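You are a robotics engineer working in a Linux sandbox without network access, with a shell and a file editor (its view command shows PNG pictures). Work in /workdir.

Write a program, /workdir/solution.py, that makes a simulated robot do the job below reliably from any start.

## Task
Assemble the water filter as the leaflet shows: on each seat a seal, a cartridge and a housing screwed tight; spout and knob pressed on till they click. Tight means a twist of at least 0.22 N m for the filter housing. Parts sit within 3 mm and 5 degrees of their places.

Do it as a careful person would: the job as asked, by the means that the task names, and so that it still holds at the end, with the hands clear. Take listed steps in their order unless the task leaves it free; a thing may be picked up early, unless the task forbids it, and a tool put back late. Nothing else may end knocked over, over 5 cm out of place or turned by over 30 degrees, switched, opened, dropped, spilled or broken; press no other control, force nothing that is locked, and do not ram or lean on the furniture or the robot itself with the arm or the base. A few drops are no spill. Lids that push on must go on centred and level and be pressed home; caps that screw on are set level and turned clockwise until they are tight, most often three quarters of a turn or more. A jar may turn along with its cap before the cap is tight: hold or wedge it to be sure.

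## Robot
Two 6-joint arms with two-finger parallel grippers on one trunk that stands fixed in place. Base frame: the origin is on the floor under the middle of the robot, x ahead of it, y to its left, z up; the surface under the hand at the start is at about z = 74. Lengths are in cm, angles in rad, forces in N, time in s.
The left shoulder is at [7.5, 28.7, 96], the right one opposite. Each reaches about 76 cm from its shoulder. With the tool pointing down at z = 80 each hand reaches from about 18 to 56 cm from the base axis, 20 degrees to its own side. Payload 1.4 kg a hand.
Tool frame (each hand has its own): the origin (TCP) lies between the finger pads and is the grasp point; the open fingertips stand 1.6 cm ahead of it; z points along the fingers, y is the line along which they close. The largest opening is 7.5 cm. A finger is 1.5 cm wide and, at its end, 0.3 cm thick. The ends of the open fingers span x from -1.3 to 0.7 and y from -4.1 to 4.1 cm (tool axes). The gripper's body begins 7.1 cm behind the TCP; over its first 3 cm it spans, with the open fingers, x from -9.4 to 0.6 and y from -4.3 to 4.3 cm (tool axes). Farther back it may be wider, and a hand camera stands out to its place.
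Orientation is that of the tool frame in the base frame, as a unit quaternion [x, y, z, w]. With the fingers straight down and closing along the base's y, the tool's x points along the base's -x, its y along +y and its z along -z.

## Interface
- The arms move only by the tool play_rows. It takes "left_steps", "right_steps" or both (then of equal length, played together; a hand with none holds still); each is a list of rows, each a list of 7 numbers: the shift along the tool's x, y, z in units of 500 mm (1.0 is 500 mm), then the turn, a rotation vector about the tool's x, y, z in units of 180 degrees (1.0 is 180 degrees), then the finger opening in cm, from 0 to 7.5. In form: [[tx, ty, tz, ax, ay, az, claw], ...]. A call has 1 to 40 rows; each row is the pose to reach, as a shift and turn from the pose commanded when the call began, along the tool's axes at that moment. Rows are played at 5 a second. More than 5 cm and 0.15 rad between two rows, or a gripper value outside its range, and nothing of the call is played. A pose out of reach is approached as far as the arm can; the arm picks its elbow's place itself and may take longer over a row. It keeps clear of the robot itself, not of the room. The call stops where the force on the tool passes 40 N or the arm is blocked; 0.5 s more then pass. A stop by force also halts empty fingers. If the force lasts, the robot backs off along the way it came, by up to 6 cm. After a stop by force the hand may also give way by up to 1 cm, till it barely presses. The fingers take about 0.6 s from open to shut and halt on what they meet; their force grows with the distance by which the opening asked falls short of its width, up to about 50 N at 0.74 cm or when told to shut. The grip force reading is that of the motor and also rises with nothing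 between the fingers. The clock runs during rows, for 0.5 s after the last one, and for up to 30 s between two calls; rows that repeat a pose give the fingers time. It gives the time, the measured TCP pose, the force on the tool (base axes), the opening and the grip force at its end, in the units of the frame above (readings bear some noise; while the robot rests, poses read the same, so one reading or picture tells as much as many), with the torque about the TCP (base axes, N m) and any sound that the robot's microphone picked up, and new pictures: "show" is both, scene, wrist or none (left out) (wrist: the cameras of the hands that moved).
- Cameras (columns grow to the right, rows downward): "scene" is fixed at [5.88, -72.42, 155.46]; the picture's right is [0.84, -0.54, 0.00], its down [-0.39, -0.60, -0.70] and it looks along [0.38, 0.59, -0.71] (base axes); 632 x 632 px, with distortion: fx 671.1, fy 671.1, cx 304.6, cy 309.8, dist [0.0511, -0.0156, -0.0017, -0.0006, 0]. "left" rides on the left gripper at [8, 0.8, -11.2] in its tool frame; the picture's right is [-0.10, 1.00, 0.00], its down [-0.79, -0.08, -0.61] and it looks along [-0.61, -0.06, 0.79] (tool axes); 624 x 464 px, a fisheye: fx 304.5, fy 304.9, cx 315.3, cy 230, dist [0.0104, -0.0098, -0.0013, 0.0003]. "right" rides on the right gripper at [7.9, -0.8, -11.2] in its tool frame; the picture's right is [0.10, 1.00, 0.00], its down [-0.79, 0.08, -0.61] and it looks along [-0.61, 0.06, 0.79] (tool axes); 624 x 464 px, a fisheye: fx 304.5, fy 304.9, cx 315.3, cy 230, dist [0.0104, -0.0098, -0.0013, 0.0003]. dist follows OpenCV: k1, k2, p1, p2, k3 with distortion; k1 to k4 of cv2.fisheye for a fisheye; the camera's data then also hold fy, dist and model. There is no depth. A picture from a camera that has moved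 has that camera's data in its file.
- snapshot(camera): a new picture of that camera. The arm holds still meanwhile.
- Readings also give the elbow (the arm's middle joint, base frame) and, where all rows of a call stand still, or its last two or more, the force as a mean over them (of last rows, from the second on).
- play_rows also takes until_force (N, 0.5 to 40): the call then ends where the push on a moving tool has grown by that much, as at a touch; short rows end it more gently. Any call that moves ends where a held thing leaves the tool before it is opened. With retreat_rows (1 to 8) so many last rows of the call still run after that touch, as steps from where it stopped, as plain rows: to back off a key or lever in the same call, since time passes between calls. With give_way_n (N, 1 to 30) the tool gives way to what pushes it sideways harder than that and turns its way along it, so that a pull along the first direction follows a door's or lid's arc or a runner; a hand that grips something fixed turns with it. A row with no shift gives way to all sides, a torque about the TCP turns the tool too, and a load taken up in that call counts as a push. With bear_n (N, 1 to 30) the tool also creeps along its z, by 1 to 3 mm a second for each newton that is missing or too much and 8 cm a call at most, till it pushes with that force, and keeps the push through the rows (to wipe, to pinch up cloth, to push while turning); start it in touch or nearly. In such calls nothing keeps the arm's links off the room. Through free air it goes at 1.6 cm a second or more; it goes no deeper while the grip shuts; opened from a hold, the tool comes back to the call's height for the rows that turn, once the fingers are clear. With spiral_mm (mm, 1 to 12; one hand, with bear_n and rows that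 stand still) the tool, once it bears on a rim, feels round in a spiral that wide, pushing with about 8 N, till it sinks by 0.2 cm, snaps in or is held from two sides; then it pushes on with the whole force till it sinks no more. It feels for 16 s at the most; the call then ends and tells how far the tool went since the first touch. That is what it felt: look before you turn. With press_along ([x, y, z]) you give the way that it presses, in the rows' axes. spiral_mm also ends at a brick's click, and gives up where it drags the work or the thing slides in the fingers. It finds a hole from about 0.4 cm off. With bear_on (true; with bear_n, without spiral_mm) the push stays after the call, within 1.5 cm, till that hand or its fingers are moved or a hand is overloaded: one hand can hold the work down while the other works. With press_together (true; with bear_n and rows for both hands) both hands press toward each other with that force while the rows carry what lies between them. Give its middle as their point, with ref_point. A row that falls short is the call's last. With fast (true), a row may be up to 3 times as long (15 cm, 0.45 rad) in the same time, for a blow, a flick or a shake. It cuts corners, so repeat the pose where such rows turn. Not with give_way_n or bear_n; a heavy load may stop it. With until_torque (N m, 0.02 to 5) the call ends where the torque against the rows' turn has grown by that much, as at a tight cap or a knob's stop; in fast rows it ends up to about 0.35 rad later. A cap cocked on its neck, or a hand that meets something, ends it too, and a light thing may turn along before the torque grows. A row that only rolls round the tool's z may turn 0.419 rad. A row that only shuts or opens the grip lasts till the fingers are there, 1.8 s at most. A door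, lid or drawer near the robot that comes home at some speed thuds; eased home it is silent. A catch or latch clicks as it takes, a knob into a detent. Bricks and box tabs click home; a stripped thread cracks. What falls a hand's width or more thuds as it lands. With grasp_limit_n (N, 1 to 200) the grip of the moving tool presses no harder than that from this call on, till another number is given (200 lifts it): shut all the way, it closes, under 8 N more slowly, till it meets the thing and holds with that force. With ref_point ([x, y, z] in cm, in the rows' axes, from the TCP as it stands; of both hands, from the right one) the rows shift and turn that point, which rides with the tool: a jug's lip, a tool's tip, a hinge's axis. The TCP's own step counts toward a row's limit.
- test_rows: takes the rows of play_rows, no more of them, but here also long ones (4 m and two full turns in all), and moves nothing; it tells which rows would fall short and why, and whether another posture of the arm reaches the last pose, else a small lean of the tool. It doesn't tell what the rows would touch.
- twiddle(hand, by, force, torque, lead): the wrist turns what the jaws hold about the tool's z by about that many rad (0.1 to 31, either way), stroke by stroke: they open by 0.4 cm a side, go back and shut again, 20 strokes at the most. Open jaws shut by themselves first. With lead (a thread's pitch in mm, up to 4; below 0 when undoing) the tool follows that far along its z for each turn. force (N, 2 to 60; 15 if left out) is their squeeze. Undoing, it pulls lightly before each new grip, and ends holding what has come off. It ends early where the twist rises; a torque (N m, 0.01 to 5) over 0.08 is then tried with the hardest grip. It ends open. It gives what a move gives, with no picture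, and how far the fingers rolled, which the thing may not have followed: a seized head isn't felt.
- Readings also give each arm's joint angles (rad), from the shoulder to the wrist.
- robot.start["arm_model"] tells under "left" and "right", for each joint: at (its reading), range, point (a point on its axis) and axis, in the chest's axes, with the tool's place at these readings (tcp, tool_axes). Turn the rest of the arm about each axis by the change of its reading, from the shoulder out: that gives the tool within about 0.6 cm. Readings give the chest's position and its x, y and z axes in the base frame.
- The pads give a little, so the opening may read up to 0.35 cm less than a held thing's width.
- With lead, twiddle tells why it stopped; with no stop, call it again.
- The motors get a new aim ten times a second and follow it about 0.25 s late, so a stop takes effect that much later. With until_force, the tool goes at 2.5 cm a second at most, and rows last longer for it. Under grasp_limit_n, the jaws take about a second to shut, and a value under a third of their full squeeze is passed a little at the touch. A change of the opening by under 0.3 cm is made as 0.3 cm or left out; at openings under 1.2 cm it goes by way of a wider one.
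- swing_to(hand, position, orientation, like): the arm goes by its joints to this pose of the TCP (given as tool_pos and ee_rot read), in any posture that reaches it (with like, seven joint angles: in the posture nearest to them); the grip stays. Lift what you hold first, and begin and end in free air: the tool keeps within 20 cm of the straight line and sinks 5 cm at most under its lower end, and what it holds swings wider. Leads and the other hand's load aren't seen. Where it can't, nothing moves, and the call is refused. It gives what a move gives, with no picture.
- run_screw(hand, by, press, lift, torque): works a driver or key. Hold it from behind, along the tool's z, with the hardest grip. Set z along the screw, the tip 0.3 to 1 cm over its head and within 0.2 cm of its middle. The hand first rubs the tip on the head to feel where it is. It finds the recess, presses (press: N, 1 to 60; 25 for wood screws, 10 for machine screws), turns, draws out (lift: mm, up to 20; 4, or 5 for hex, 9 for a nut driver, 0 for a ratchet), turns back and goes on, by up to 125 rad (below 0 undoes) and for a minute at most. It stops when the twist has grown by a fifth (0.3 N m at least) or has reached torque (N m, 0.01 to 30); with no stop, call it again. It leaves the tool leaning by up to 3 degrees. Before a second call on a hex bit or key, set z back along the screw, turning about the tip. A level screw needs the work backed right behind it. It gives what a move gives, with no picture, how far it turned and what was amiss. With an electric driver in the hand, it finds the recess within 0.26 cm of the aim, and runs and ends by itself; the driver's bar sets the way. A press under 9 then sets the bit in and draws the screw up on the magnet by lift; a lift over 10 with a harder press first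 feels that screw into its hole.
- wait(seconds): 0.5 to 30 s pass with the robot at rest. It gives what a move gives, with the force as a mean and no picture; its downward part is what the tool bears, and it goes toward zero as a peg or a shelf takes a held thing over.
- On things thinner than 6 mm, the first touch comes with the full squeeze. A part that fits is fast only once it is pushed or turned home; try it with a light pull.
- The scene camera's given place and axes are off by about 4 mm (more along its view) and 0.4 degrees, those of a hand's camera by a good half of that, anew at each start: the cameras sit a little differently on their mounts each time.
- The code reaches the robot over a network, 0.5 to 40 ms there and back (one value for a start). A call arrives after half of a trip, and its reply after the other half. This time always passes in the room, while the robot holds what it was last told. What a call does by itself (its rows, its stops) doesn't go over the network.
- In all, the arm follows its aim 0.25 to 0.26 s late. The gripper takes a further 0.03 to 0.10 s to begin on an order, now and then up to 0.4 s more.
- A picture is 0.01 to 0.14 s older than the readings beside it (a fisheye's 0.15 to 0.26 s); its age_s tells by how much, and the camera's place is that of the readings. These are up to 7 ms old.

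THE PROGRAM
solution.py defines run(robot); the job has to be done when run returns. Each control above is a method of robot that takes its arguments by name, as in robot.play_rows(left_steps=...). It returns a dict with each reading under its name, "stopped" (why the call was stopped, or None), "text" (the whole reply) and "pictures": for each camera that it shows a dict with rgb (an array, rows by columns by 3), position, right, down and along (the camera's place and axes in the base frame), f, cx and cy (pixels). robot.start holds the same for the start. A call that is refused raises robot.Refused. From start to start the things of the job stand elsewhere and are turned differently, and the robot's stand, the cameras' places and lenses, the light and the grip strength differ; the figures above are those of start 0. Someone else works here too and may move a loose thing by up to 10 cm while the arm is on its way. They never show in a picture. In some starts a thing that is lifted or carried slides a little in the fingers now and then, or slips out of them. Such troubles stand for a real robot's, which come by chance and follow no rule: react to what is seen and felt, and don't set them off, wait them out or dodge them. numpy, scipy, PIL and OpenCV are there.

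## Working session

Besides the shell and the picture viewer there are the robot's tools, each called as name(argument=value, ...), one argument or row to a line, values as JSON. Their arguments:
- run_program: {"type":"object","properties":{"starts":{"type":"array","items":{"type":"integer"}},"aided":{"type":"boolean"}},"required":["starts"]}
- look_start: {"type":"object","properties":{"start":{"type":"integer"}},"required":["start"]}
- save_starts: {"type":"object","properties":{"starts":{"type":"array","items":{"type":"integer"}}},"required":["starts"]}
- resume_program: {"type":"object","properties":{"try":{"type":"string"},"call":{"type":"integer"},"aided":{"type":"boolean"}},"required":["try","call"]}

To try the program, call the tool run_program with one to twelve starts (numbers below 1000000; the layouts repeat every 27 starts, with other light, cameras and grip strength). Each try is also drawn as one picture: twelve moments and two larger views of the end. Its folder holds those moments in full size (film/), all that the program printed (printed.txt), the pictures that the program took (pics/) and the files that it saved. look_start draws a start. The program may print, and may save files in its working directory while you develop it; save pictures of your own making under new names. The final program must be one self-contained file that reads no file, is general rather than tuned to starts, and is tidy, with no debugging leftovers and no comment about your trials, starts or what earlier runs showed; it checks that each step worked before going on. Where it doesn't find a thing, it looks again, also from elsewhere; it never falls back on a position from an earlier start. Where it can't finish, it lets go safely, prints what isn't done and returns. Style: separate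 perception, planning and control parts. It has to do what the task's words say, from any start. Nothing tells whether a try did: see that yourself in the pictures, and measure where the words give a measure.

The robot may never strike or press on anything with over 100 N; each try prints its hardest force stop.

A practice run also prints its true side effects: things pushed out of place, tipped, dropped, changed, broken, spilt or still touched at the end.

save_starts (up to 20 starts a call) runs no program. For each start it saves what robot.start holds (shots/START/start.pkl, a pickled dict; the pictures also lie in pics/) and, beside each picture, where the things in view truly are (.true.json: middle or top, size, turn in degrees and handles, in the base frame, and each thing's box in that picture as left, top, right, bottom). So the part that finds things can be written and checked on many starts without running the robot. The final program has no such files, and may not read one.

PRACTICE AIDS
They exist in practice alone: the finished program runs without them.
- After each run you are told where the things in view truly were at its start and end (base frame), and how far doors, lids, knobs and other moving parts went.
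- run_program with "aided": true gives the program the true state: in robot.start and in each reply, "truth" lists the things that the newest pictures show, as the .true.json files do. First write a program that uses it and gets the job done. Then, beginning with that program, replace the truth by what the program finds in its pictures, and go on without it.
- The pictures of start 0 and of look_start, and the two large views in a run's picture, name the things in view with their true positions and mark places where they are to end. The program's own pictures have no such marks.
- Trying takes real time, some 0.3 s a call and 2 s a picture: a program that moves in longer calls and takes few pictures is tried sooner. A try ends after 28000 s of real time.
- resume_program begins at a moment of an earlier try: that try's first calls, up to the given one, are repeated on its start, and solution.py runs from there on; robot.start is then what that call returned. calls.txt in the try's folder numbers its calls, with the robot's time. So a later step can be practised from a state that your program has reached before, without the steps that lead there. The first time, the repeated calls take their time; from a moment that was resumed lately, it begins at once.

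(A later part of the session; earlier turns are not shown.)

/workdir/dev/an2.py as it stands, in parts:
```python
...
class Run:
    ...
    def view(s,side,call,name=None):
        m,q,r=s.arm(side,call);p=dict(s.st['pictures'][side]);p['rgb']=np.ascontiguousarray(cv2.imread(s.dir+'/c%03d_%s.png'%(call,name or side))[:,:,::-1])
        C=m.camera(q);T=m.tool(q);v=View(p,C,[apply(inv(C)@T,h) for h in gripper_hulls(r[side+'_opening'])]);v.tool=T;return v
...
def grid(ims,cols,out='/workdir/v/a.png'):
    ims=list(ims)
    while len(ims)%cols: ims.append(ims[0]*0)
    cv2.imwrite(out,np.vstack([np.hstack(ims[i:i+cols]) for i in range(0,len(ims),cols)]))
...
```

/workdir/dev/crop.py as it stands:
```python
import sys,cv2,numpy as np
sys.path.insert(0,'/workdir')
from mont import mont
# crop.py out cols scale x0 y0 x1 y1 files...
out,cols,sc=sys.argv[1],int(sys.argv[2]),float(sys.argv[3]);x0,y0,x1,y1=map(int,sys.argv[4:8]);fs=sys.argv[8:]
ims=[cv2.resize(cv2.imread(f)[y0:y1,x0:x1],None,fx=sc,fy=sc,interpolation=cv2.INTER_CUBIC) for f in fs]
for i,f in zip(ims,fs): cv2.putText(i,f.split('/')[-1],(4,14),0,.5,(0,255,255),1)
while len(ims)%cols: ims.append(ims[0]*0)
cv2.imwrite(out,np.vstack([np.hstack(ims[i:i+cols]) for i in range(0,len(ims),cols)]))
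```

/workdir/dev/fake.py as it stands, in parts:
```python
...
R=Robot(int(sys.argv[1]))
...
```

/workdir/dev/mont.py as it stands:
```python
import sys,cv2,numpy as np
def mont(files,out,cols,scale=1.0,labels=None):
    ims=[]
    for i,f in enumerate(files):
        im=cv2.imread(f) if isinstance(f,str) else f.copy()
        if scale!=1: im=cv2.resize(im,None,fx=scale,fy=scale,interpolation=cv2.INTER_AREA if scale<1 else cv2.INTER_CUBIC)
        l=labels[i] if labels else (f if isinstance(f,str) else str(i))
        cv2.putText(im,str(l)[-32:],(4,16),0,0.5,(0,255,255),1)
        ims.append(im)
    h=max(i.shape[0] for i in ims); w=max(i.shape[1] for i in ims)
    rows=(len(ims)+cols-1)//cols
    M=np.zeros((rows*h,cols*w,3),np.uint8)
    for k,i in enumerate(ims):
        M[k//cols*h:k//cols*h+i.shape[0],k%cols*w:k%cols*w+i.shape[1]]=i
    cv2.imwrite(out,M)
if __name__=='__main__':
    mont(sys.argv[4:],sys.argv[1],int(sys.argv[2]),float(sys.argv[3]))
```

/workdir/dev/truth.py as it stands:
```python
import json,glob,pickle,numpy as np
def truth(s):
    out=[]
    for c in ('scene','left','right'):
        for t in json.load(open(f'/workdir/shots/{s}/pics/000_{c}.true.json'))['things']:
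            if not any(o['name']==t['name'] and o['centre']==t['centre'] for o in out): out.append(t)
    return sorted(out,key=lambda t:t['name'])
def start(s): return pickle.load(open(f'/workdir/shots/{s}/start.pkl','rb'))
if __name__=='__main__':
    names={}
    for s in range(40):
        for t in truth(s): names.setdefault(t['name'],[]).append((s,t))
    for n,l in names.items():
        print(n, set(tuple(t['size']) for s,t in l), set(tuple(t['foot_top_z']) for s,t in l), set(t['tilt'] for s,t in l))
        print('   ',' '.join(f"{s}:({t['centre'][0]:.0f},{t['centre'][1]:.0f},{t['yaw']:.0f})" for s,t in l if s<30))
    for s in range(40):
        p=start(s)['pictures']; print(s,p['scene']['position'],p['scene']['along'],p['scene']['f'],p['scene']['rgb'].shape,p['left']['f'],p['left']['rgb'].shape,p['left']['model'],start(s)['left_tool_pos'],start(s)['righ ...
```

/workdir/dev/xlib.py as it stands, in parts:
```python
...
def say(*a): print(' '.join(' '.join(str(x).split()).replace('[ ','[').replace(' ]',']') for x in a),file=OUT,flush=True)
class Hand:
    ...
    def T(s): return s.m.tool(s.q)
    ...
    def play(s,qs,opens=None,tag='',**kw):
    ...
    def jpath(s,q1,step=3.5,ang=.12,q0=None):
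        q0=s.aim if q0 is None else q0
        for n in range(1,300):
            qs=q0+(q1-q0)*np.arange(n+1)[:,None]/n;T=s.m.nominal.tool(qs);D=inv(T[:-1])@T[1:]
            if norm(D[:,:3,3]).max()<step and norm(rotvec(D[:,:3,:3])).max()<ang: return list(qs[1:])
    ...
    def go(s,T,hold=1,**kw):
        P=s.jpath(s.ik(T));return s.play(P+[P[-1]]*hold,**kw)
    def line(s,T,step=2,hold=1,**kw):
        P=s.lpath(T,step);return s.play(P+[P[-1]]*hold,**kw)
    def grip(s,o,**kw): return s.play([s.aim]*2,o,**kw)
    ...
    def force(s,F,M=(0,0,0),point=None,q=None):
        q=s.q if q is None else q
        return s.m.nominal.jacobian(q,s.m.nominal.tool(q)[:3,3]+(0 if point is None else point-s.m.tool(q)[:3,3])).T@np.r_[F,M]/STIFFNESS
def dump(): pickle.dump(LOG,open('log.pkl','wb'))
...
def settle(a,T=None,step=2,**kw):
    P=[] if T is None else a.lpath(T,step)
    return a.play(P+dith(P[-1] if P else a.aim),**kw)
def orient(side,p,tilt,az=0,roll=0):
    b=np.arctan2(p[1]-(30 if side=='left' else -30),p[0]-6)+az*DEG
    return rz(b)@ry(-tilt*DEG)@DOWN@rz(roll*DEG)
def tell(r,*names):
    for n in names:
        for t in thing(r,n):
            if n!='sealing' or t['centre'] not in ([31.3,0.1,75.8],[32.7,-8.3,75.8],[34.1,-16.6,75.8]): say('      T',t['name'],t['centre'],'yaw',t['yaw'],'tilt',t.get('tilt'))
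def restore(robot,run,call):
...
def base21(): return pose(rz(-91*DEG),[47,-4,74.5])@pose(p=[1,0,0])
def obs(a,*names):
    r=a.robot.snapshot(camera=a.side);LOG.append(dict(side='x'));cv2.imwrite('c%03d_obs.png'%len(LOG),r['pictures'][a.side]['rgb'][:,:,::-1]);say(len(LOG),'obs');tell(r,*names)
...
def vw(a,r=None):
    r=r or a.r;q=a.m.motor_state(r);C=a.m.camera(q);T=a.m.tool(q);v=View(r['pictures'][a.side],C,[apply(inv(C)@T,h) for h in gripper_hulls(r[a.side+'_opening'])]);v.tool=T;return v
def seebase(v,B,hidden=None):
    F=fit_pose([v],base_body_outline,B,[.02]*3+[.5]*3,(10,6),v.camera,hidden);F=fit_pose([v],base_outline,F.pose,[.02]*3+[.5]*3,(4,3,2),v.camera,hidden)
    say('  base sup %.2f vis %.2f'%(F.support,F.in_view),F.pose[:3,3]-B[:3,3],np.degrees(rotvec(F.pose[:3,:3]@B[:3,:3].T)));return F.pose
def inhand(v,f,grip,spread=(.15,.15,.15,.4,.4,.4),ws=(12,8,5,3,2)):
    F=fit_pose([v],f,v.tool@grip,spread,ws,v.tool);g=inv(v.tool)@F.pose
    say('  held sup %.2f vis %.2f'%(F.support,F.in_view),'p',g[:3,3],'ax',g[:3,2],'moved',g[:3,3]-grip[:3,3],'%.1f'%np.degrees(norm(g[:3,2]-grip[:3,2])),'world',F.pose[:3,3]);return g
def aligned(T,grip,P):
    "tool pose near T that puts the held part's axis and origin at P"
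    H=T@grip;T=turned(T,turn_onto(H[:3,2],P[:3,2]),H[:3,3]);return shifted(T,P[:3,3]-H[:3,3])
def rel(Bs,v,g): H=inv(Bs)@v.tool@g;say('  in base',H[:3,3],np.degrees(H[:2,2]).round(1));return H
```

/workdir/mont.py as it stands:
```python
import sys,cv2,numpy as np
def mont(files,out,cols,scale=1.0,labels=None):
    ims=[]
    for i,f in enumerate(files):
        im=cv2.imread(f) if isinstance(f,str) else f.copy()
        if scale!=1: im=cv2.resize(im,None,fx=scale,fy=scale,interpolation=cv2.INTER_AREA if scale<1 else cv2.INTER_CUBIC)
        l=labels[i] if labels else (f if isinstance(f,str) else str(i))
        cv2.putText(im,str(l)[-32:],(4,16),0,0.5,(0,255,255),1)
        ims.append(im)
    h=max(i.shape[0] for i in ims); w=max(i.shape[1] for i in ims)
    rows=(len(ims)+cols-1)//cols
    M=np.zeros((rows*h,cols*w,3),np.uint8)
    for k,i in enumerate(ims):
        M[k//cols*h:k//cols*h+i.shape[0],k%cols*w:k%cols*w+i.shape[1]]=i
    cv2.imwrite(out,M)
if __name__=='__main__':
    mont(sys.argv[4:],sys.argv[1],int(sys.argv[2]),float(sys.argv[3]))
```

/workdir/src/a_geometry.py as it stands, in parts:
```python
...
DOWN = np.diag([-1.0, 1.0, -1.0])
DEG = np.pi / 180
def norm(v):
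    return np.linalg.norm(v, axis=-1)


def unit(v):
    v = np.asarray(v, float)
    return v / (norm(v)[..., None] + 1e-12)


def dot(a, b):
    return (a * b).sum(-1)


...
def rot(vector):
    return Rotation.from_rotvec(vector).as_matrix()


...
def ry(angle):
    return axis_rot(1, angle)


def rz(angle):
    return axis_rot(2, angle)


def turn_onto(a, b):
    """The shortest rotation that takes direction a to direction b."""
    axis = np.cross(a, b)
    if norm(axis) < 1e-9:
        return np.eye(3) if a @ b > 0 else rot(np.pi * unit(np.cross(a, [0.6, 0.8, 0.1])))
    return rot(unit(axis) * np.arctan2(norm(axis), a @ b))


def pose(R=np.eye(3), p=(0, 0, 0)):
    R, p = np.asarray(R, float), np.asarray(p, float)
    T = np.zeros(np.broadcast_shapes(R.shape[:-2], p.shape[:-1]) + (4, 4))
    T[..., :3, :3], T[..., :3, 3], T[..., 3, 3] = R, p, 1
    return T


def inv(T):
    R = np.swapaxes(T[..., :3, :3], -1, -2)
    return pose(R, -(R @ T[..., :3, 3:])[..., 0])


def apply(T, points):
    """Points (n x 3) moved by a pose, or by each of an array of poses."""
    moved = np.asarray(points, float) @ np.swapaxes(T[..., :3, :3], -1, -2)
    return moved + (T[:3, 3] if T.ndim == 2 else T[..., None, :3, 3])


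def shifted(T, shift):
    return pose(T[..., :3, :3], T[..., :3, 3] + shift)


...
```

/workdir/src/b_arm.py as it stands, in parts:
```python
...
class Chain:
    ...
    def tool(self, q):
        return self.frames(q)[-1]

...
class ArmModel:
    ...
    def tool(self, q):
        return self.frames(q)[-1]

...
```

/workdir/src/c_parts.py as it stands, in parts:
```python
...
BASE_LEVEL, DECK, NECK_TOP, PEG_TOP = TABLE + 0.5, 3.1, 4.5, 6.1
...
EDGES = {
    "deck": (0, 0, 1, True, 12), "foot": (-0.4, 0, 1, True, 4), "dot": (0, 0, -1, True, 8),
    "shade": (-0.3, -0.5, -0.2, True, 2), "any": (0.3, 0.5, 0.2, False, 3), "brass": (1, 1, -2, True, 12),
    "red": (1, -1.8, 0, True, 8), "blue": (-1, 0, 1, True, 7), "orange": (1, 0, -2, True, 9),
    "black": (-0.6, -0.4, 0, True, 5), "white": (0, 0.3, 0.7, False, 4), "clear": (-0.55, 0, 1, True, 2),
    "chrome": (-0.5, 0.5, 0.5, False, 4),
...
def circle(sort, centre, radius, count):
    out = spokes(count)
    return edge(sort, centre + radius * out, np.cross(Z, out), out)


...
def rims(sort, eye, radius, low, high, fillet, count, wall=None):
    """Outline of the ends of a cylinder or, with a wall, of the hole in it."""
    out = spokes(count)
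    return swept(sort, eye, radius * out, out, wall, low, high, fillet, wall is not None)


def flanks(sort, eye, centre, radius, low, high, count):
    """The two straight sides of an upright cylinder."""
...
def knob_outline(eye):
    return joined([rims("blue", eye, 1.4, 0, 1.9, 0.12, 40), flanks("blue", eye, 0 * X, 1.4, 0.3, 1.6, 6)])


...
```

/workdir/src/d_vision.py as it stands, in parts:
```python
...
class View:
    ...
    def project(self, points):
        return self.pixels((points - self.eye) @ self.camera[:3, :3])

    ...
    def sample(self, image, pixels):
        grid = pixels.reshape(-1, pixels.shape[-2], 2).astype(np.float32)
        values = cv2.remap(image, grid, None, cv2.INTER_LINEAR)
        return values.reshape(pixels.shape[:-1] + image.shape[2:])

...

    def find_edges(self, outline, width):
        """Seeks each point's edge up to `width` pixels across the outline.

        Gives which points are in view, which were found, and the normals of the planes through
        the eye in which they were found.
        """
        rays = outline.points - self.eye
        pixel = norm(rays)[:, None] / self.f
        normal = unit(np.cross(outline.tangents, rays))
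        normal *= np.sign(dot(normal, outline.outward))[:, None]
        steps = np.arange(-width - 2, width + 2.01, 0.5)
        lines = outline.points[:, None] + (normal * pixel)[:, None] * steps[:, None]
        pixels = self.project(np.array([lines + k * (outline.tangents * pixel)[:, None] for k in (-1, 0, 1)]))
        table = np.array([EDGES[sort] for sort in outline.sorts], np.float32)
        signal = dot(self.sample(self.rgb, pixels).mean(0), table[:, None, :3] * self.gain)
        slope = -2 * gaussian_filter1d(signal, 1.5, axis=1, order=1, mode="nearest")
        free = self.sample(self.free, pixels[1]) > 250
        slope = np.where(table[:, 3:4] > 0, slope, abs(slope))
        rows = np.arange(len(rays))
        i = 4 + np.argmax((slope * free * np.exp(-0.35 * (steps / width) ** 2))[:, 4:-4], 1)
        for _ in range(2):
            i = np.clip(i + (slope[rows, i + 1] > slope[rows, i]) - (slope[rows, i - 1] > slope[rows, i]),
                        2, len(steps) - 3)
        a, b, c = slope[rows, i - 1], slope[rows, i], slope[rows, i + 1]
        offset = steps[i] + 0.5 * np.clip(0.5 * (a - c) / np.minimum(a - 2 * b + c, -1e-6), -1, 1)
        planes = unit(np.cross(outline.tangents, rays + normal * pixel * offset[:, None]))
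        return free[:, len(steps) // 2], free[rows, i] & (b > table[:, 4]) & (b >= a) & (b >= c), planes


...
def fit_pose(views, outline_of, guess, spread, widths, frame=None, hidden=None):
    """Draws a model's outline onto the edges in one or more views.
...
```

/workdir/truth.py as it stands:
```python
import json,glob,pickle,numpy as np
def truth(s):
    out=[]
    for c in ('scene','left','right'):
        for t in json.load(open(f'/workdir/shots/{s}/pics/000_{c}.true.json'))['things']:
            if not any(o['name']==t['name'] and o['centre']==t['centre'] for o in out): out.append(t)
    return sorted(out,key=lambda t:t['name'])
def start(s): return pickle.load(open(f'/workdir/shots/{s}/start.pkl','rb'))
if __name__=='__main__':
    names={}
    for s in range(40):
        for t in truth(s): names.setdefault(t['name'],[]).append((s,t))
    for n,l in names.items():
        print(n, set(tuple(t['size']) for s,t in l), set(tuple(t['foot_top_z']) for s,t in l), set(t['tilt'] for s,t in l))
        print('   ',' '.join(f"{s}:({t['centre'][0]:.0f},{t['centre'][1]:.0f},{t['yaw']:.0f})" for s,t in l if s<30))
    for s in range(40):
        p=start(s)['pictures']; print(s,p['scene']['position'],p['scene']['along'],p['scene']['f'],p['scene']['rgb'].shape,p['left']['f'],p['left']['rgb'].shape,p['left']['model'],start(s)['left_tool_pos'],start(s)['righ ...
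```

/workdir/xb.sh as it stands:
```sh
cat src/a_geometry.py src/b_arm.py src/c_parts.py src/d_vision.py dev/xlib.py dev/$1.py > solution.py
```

```bash
cd /workdir/runs/013_start21 && sed -n '3,$p' out.txt | grep -v "75.8\] yaw" | sed -e 's/ F \[.*\] o / o /' | cut -c1-150; python3 ../../dev/crop.py ../../v/a.png 4 1.7 170 100 400 280 c023_left.png c024_left.png c025_left.png c027_left.png c036_left.png c037_left.png c038_left.png c040_left.png
```

```text
17 pre l t58.1 13 p [34.01 -5.8 79.21] dr [-0.1 -0. 0.] dp [-0.04 0.07 -0.01] o 1.43 0.0  
ring [-0.04 -0. 0.15] 0.9113924050632911
18 at l t60.9 11 p [34.09 -6. 77.28] dr [-0.5 -0.2 0.] dp [0.08 -0.13 0.4] o 1.43 0.0  
19 pinch l t62.9 2 p [34.22 -6.3 77.34] dr [-1.1 -0.3 -0.1] dp [0.21 -0.43 0.46] o 0.46 13.9  
20 lift l t64.5 5 p [33.91 -5.89 80.52] dr [0. 0.6 -0.1] dp [-0.1 -0.02 -0.36] o 0.46 13.5  
T sealing ring [32.5, -8.2, 79.4] yaw -76.0 tilt 17
held sup 0.19 vis 0.67 p [0.52 -2.38 1.42] ax [-0.37 -0.09 -0.93] moved [-0.25 -0.08 -0.33] 7.3 world [32.45 -7.98 79.3]
21  l t65.8 4 p [33.88 -5.79 85.39] dr [0.2 0.7 -0.1] dp [-0.13 0.07 -0.49] o 0.46 14.8  
22  l t67.6 6 p [47.97 -0.94 86.6] dr [-0.3 -0.1 0.1] dp [-0.17 -0.11 -0.12] o 0.46 14.2  
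23 above l t70.1 10 p [48.24 -0.7 83.11] dr [-0.1 0.1 0.3] dp [0.1 0.12 -0.01] o 0.46 13.7  
base sup 0.86 vis 0.79 [0.01 0.13 0.01] [-0.03 0.14 0.]
held sup 0.97 vis 0.68 p [0.58 -2.44 1.2] ax [-0.46 0.05 -0.89] moved [0.06 -0.06 -0.22] 9.6 world [46.71 -2.45 81.58]
in base [-2.41 -0.35 7.07] [4.9 2.9]
24 down l t72.7 10 p [47.96 -0.71 81.1] dr [0.1 0.1 0.] dp [-0.08 0.08 -0.08] o 0.46 14.4  
base sup 0.91 vis 0.78 [-0.11 0.02 -0.02] [0.05 0.22 -0.11]
held sup 0.82 vis 0.68 p [0.52 -2.49 1.3] ax [-0.46 0.06 -0.89] moved [-0.06 -0.05 0.1] 0.8 world [46.74 -2.45 79.2]
in base [-2.53 -0.2 4.71] [6.9 -6.2]
T sealing ring [46.9, -2.6, 79.4] yaw -83.0 tilt 9
25 pull l t75.7 12 p [48.26 -0.48 80.86] dr [-0.1 -0. -0.2] dp [-0.16 -0.07 0.16] o 0.46 15.3  
base sup 0.92 vis 0.78 [0.02 0.17 -0.03] [0.05 0.25 0.19]
held sup 0.80 vis 0.68 p [0.52 -2.49 1.26] ax [-0.46 0.07 -0.89] moved [-0.06 -0.05 0.07] 1.4 world [47.03 -2.22 78.99]
in base [-2.62 -0.02 4.52] [6.1 -6.1]
T sealing ring [47.1, -2.5, 79.2] yaw -84.0 tilt 9
26 obs
27 open l t77.0 2 p [48.47 -0.31 80.98] dr [0.1 -0.4 -0.1] dp [0.05 0.09 0.28] o 1.45 0.1  
T sealing ring [47.0, -2.2, 77.8] yaw -83.0 tilt 0
28 off l t78.7 6 p [48.46 -0.2 88.24] dr [0.4 0.2 -0.2] dp [0.04 0.2 -0.46] o 1.45 0.0  
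T sealing ring [47.0, -2.2, 77.8] yaw -83.0 tilt 0
seat [47.03 -2.3 77.6]
29  l t80.5 6 p [32.26 2.83 87.35] dr [0. 0. 0.1] dp [0.04 0.07 -0.32] o 1.45 0.0  
30 pre l t83.6 13 p [32.15 2.86 79.05] dr [0.2 0.2 -0.] dp [-0.07 0.1 -0.12] o 1.45 0.0  
ring [-0.17 0.01 0.06] 0.9240506329113924
31 at l t86.4 11 p [32.22 2.66 77.13] dr [-0.3 -0.3 -0.] dp [0.17 -0.1 0.4] o 1.45 0.1  
32 pinch l t88.5 2 p [32.45 2.36 77.25] dr [-0.9 -0.6 -0.] dp [0.4 -0.41 0.52] o 0.48 12.9  
33 lift l t90.0 5 p [31.94 2.82 80.36] dr [0.1 0.5 -0.1] dp [-0.11 0.06 -0.37] o 0.48 12.9  
T sealing ring [31.3, 0.4, 79.4] yaw -66.0 tilt 11
T sealing ring [47.0, -2.2, 77.8] yaw -83.0 tilt 0
held sup 0.15 vis 0.75 p [1.1 -2.6 1.57] ax [-0.4 -0.18 -0.9] moved [0.21 -0.28 -0.21] 9.9 world [30.26 0.45 78.94]
34  l t91.4 4 p [32.06 2.91 85.33] dr [0.2 0.5 0.] dp [0. 0.14 -0.4] o 0.48 13.1  
35  l t93.3 7 p [48.63 8.12 86.94] dr [0.1 -0.1 0.1] dp [0.09 -0.17 0.22] o 0.48 13.7  
36 above l t95.9 10 p [48.47 8.34 83.1] dr [0.1 0.2 0.1] dp [-0.06 0.06 -0.02] o 0.48 13.2  
base sup 0.85 vis 0.98 [-0.21 -0.06 -0.18] [0.01 0.28 -0.18]
held sup 0.20 vis 0.74 p [1. -2.5 1.5] ax [-0.47 -0.13 -0.88] moved [-0.1 0.1 -0.07] 4.9 world [46.94 6.32 81.34]
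in base [-11.38 -0.1 7.01] [7. -1.9]
37 down l t98.6 11 p [48.01 8.17 80.81] dr [0. 0.5 -0.1] dp [-0.13 0.02 -0.22] o 0.49 13.7  
base sup 0.80 vis 0.97 [-0.12 -0.04 -0.15] [0.03 0.26 -0.06]
held sup 0.20 vis 0.73 p [0.96 -2.53 1.29] ax [-0.54 -0.07 -0.84] moved [-0.04 -0.02 -0.21] 6.0 world [46.53 6.18 79.12]
in base [-11.22 -0.56 4.76] [6.8 -0.5]
T sealing ring [47.1, 5.9, 80.0] yaw -80.0 tilt 13
T sealing ring [47.0, -2.2, 77.8] yaw -83.0 tilt 0
38 pull l t101.8 13 p [48.65 8.61 80.71] dr [-0.2 -0. -0.2] dp [-0.02 -0.06 0.1] o 0.49 13.6  
base sup 0.82 vis 0.97 [-0.07 0.02 -0.21] [0.07 0.2 -0.]
held sup 0.13 vis 0.68 p [0.78 -2.42 1.43] ax [-0.47 -0.13 -0.87] moved [-0.22 0.09 -0.07] 0.5 world [47.44 6.6 78.99]
in base [-11.59 0.31 4.68] [7.4 -6.4]
T sealing ring [47.8, 6.3, 80.0] yaw -80.0 tilt 14
T sealing ring [47.0, -2.2, 77.8] yaw -83.0 tilt 0
39 obs
40 open l t103.0 2 p [48.68 8.66 80.71] dr [-0.2 -0. -0.1] dp [-0. -0.02 0.09] o 1.39 0.1  
T sealing ring [47.8, 6.1, 78.8] yaw -82.0 tilt 20
T sealing ring [47.0, -2.2, 77.8] yaw -83.0 tilt 0
41 off l t104.8 6 p [48.52 8.67 88.16] dr [-0. 0.3 -0.3] dp [-0.16 -0.01 -0.45] o 1.39 0.0  
T sealing ring [47.8, 6.1, 78.8] yaw -82.0 tilt 20
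T sealing ring [47.0, -2.2, 77.8] yaw -83.0 tilt 0
seat [47.18 6.5 77.6]
```

View /workdir/v/a.png

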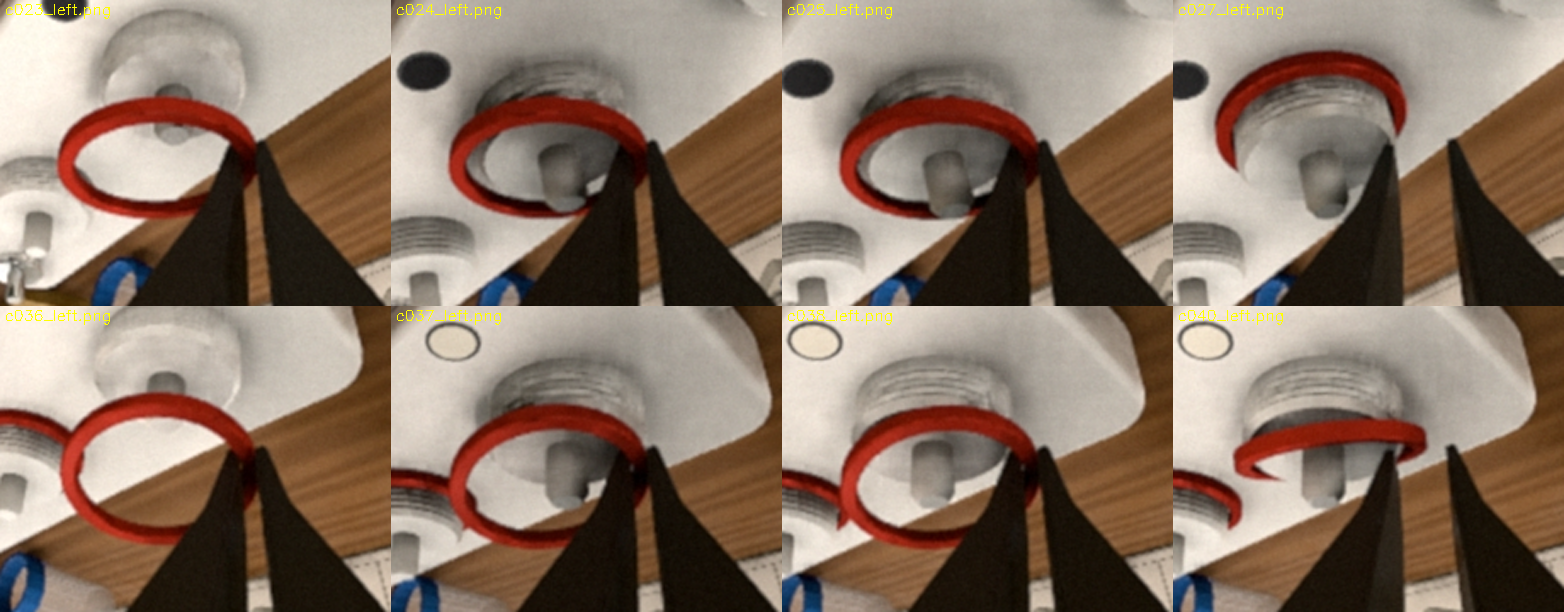

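```bash
cd /workdir && cat >> dev/an2.py <<'E'
def orth(v,T,x0,x1,y0,y1,res):
    A,B=np.meshgrid(np.arange(x0,x1,res),np.arange(y1,y0,-res));P=apply(T,np.stack([A,B,0*A],-1))
    I=cv2.remap(v.rgb,v.project(P).astype(np.float32),None,cv2.INTER_CUBIC)[:,:,::-1].copy()
    for x in range(int(x0),int(x1)+1):
        for y in range(int(y0),int(y1)+1): cv2.circle(I,(int((x-x0)/res),int((y1-y)/res)),2 if x%5==0 and y%5==0 else 1,(255,255,0),-1)
    return I
E
python3 - <<'E'
exec(open('/workdir/dev/an2.py').read())
r=Run('013_start21');ims=[]
for c,z in ((17,75.7),(30,75.7)):
    v=r.view('left',c);ims.append(orth(v,pose(rz(-81*DEG),[32.7,-8.3,z]),-14,14,-5,5,.02));print(apply(inv(pose(rz(-81*DEG),[32.7,-8.3,z])),v.eye))
grid(ims,1)
E
```

```text
[-10.18  -5.03  12.37]
[-17.77  -6.61  12.32]
```

View /workdir/v/a.png

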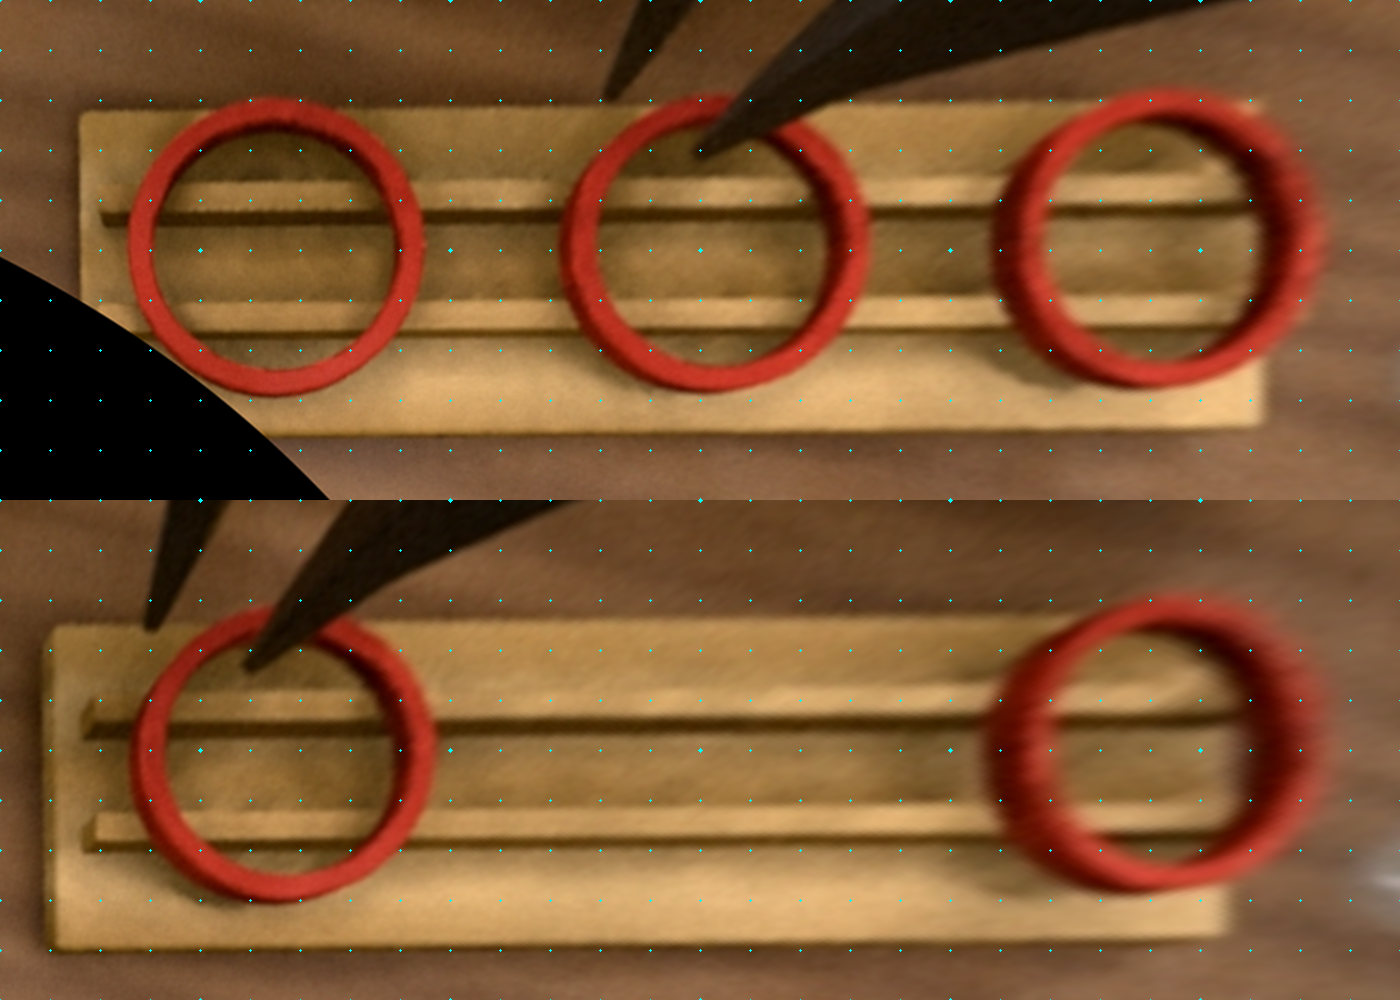

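```bash
cd /workdir
python3 - <<'E'
s=open('src/d_vision.py').read()
s=s.replace('''    def find_edges(self, outline, width):''','''    def rank(self, outline, poses, reach):
        """How well a model's outline parts inside from outside at each of many poses (-1 to 1)."""
        soft = cv2.GaussianBlur(self.rgb, (0, 0), reach / 2.5)
        table = np.array([EDGES[sort] for sort in outline.sorts], np.float32)
        scores = []
        for batch in np.array_split(inv(self.camera) @ poses, 1 + len(poses) * len(table) // 50000):
            points, turn = apply(batch, outline.points), np.swapaxes(batch[:, :3, :3], 1, 2)
            normal = np.cross(outline.tangents @ turn, points)
            normal = unit(normal) * (np.sign(dot(normal, outline.outward @ turn)) * norm(points))[..., None]
            pixels = self.pixels(np.array([points + s * reach / self.f * normal for s in (-1, 1)]))
            inside, outside = self.sample(soft, pixels).astype(np.float32)
            step = np.clip(dot(inside - outside, table[:, :3] * self.gain) / (6 * table[:, 4]), -1, 1)
            step = np.where(table[:, 3] > 0, step, abs(step))
            scores.append((step * (self.sample(self.free, pixels).min(0) > 250)).mean(1))
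        return np.concatenate(scores)

    def find_edges(self, outline, width):''')
s+='''

def variations(guess, frame, spans, steps):
    """Poses on a grid of turns about, and shifts along, the axes of a frame."""
    axes = [np.linspace(-span, span, 2 * round(span / step) + 1) if span else [0] for span, step in zip(spans, steps)]
    x = np.stack(np.meshgrid(*axes), -1).reshape(-1, 6)
    return frame @ pose(rot(x[:, :3]), x[:, 3:]) @ inv(frame) @ guess


def best_of(view, outline_of, guess, poses, reach):
    scores = view.rank(outline_of(apply(inv(guess), view.eye)), poses, reach)
    return poses[np.argmax(scores)], scores.max()
'''
open('src/d_vision.py','w').write(s)
s=open('dev/xlib.py').read()
s=s.replace('''    F=fit_pose([v],f,v.tool@grip,spread,ws,v.tool);''','''    H=v.tool@grip
    if ws[0]>8:
        fr=v.tool@pose(p=[0,0,1.2]);H,sc=best_of(v,f,H,variations(H,fr,(.26,.52,0,.6,.3,.6),(.087,.087,1,.3,.3,.3)),4);ws=(6,4,3,2)
    F=fit_pose([v],f,H,spread,ws,v.tool);''')
open('dev/xlib.py','w').write(s)
s=open('src/c_parts.py').read()
s=s.replace('rims("blue", eye, 1.4, 0, 1.9, 0.12, 40), flanks("blue", eye, 0 * X, 1.4,','rims("blue", eye, 1.37, 0, 1.9, 0.12, 40), flanks("blue", eye, 0 * X, 1.37,')
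open('src/c_parts.py','w').write(s)
E
cat >> dev/xlib.py <<'E'
def tipgrasp(R,p,depth): return pose(R,p)@pose(p=[0,0,depth-1.6])
def press(a,q,F,M=(0,0,0),point=None,hold=3,**kw):
    P=a.jpath(q+a.force(F,M,point,q),1.5,.06);return a.play(P+[P[-1]]*hold,**kw)
E
cat > dev/x9.py <<'E'
def run(robot):
  try:
    B=base21();L,R=restore(robot,'013_start21',41)
    R.go(pose(DOWN,[25,-45,98]))
    # nudge
    seat=apply(B,[-11.5,0,3.1]);d=unit([.6,-.4,0]);Rg=rz(np.arctan2(d[1],d[0]))@ry(-10*DEG)@DOWN
    Rg=orient('left',seat,12,roll=-55);say('y',Rg[:,1],d)
    L.go(tipgrasp(Rg,seat+4.6*d+6*Z,0),opens=0);settle(L,tipgrasp(Rg,seat+4.6*d+.3*Z,0));r=settle(L,tipgrasp(Rg,seat+3.1*d+.3*Z,0),.3,show='wrist',tag='nudge');tell(r,'sealing')
    r=L.line(tipgrasp(Rg,seat+4*d+9*Z,0),show='wrist');tell(r,'sealing')
    p=np.array([34.1,-16.6,75.6]);sx=6.1
    P=pose(p=p);Rg=rz(-80*DEG)@ry(-40*DEG)@DOWN;G0=pose(Rg,p+2.75*Rg[:,1]-.4*Z+.3*(rz(-80*DEG)@X))@pose(p=[-.65,0,-1.6])
    L.go(shifted(G0,11*Z),opens=1.3);settle(L,shifted(G0,2.5*Z),show='wrist',tag='pre');v=vw(L)
    F=fit_pose([v],seal_outline,P,[.01]*3+[.5]*3,(12,8,5,3,2));say('ring',F.pose[:3,3]-p,F.support);G0=shifted(G0,F.pose[:3,3]-p)
    settle(L,G0,1,tag='at');L.play([L.aim]*2,0,grasp_limit_n=12,tag='pinch');g=inv(L.T)@F.pose
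    r=L.line(shifted(G0,4*Z),hold=2,show='wrist',tag='lift');tell(r,'sealing');g=inhand(vw(L),seal_outline,g)
    L.line(shifted(G0,9*Z))
    seat=apply(B,[[sx,0,3.1]])[0];T=pose(orient('left',seat,40),seat)
    def target(Bs,off,h,tilt=11):
        H=T@g;out=unit((T[:3,3]-H[:3,3])*[1,1,0]);out=T[:3,1];ax=Z*np.cos(tilt*DEG)-out*np.sin(tilt*DEG)
        A=aligned(T,g,pose(turn_onto(Z,ax),apply(Bs,[sx,0,NECK_TOP])+off*out))
        low=apply(A,[[.65,0,1.6],[-.65,0,1.6]])[:,2].min();return shifted(A,(h+apply(Bs,[sx,0,NECK_TOP])[2]-low)*Z)
    L.go(target(B,-.4,6));r=settle(L,target(B,-.4,2.4),show='wrist',tag='above');v=vw(L);Bs=seebase(v,B);g=inhand(v,seal_outline,g,ws=(6,4,3,2));rel(Bs,v,g)
    r=settle(L,target(Bs,-.4,.2),1,show='wrist',tag='down');v=vw(L);Bs=seebase(v,B);rel(Bs,v,inhand(v,seal_outline,g,ws=(6,4,3,2)));tell(r,'sealing')
    r=settle(L,target(Bs,.3,.0),.2,show='wrist',tag='pull');v=vw(L);Bs=seebase(v,B);rel(Bs,v,inhand(v,seal_outline,g,ws=(6,4,3,2)));tell(r,'sealing')
    r=L.play([L.aim]*2,1.3,tag='open');r=L.line(shifted(L.m.tool(L.aim),10*Z),show='wrist',tag='off');tell(r,'sealing');say('seat',seat)
    # cartridge
    R.go(R.view(apply(B,[-2.7,0,5]),34,22,85,.45))
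    f=partial(cartridge_outline,'black');p=np.array([42.5,34.4,74]);P=pose(p=p);G0=tipgrasp(orient('left',p,18),p+6*Z,1.2)
    L.go(shifted(G0,14*Z),opens=6);settle(L,G0@pose(p=[0,0,-4]),show='wrist',tag='pre');v=vw(L)
    F=fit_pose([v],f,P,[.01]*3+[.5,.5,.2],(12,8,5,3,2));say('cart',F.pose[:3,3]-p,F.support);G0=shifted(G0,F.pose[:3,3]-p)
    settle(L,G0,1,tag='at');L.play([L.aim]*2,0,grasp_limit_n=30,tag='grip');g=inv(L.T)@F.pose
    r=L.line(shifted(G0,4*Z),hold=2,show='wrist',tag='lift');tell(r,'black');g=inhand(vw(L),f,g)
    L.line(shifted(G0,12*Z));seat=apply(B,[-2.7,0,3.1]);T=pose(orient('left',seat,18),seat)
    at=lambda Bs,h:aligned(T,g,Bs@pose(p=[-2.7,0,h]))
    L.go(at(B,11));Bs=B
    for h in (7,6.5):
        r=settle(L,at(Bs,h),show='wrist',tag='above');v=vw(L);Bs=seebase(v,B);g=inhand(v,f,g,ws=(6,4,3,2));rel(Bs,v,g);tell(r,'black')
    obs(R)
    r=settle(L,at(Bs,4.3),.4,show='wrist',tag='down');v=vw(L);Bs=seebase(v,B);g=inhand(v,f,g,ws=(6,4,3,2));rel(Bs,v,g);tell(r,'black')
    obs(R);q=L.q
    for F in (5,10,15,20):
        r=press(L,q,-F*Z,tag='press %d'%F);say('   z',apply(inv(Bs)@L.T@g,0*X))
    press(L,L.q,0*Z);L.grip(5.5);r=L.line(L.m.tool(L.aim)@pose(p=[0,0,-8]),show='wrist');tell(r,'black');obs(R)
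  finally: dump()
E
sh xb.sh x9;python3 dev/fake.py 21 2>&1 | tail -5; grep -E "UNREACH|no view|^y" /tmp/fake/out.txt | tr '\n' ';'
```

```text
fake ok 79.7 35
y [-0.41 0.9 -0.17] [0.83 -0.55 0.];UNREACHABLE [47.41 -3.31 92.48] -1.0108155212095784 [-0.7 1.21 -1.35 0.07 0.06 0.03];UNREACHABLE [[44.53 -0.86 89.69] [45.97 -2.09 89.08] [47.41 -3.31 88.48]] [-0.26 -0.52 -0.79] [[-0.7 1.23 -1.35 0.05 0.06 0.03] [-0.7 1.25 -1.35 0.03 0.06 0.03] [-0.7 1.27 -1.35 0.01 0.06 0.03]];UNREACHABLE [[44.99 -1.46 87.16] [46.04 -2.56 87.26] [47.08 -3.65 87.35]] [-0.15 -0.3 -0.45] [[-0.71 1.28 -1.35 -0.02 0.08 0.04] [-0.72 1.28 -1.35 -0.05 0.11 0.04] [-0.73 1.28 -1.35 -0.07 0.13 0.04]];UNREACHABLE [[45.43 -2.17 86.5] [45.7 -2.43 86.44] [45.97 -2.7 86.37] [46.24 -2.96 86.3] [46.51 -3.22 86.24] [46.78 -3.48 86.17] [47.04 -3.74 86.1]] [-0.04 -0.09 -0.13 -0.17 -0.22 -0.26 -0.31] [[-0.73 1.29 -1.35 -0.08 0.13 0.04] [-0.74 1.29 -1.35 -0.09 0.14 0.04] [-0.74 1.29 -1.35 -0.09 0.14 0.05] [-0.74 1.29 -1.35 -0.1 0.15 0.05] [-0.74 1.3 -1.35 -0.1 0.15 0.05] [-0.74 1.3 -1.35 -0.11 0.15 0.05] [-0.74 1.3 -1.35 -0.12 0.16 0.05]];UNREACHABLE [[43.09 -1.57 80.37] [42.97 -1.82 82.35] [42.86 -2.07 84.33] [42.75 -2.32 86.32]] [-0.05 -0.12 -0.21 -0.31] [[-0.75 1.42 -1.35 -0.06 0.11 0.06] [-0.75 1.38 -1.35 -0.02 0.11 0.07] [-0.76 1.34 -1.35 0.02 0.11 0.07] [-0.76 1.31 -1.35 0.06 0.11 0.08]];
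```

```bash
cd /workdir && sed -i "s/Rg=orient('left',seat,12,roll=-55)/Rg=orient('left',seat,15)/; s/seat+4.6\*d/seat+5.1*d/g; s/seat+3.1\*d+.3\*Z/seat+3.55*d+.4*Z/; s/seat+5.1\*d+.3\*Z/seat+5.1*d+.4*Z/; s/orient('left',p,18)/orient('left',p,33)/; s/orient('left',seat,18)/orient('left',seat,33)/" dev/x9.py; sh xb.sh x9;python3 dev/fake.py 21 2>&1 | tail -5; grep -E "UNREACH|no view|^y" /tmp/fake/out.txt | cut -c1-200
```

```text
fake ok 78.10000000000001 35
y [0.5 0.87 0.] [0.83 -0.55 0.]
```

resume_program(
  try="013_start21",
  call=41,
  aided=true,
)

```text
start 21: the program ran to its end; ended at 189 s after 38 calls; force stops 0; side effects: none; picture: runs/014_start21/film.png
truly, at the start (base frame, cm): water filter base middle [47.0, -4.0, 77.3], turned -91.0 degrees; sealing ring middle [31.3, 0.1, 75.8], turned -81.0 degrees; white sediment cartridge middle [65.9, 25.4, 77.8], turned -91.0 degrees; sealing ring middle [32.7, -8.3, 75.8], turned -81.0 degrees; black carbon cartridge middle [42.5, 34.4, 77.8], turned 146.0 degrees; sealing ring middle [34.1, -16.6, 75.8], turned -81.0 degrees; orange mineral cartridge middle [59.8, 13.4, 77.8], turned -134.0 degrees; filter housing middle [61.9, -21.1, 76.8], turned -3.0 degrees; filter housing middle [31.8, -28.5, 76.8], turned 63.0 degrees; filter housing middle [40.7, -30.1, 76.8], turned 152.0 degrees; swivel spout middle [36.2, -41.3, 75.0], turned -3.0 degrees; tap knob middle [49.2, 34.9, 74.9], turned -170.0 degrees; seal rest middle [32.7, -8.3, 74.8], turned -81.0 degrees; spout holder middle [56.5, -34.0, 75.5], turned -90.0 degrees
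truly, at the end (base frame, cm): water filter base middle [47.0, -4.0, 77.3], turned -91.0 degrees; sealing ring middle [47.1, 6.5, 77.8], turned -79.0 degrees; white sediment cartridge middle [65.9, 25.4, 77.8], turned -91.0 degrees; sealing ring middle [47.0, -2.2, 77.8], turned -83.0 degrees; black carbon cartridge middle [47.1, -2.4, 82.9], turned 101.0 degrees; sealing ring middle [46.8, -11.1, 77.8], turned -48.0 degrees; orange mineral cartridge middle [59.8, 13.4, 77.8], turned -134.0 degrees; filter housing middle [61.9, -21.1, 76.8], turned -3.0 degrees; filter housing middle [31.8, -28.5, 76.8], turned 63.0 degrees; filter housing middle [40.7, -30.1, 76.8], turned 152.0 degrees; swivel spout middle [36.2, -41.3, 75.0], turned -3.0 degrees; tap knob middle [49.2, 34.9, 74.9], turned -170.0 degrees; seal rest middle [32.6, -8.3, 74.8], turned -80.0 degrees; spout holder middle [56.5, -34.0, 75.5], turned -90.0 degrees; leaflet middle [83.2, -9.4, 87.3], turned -97.0 degrees
```

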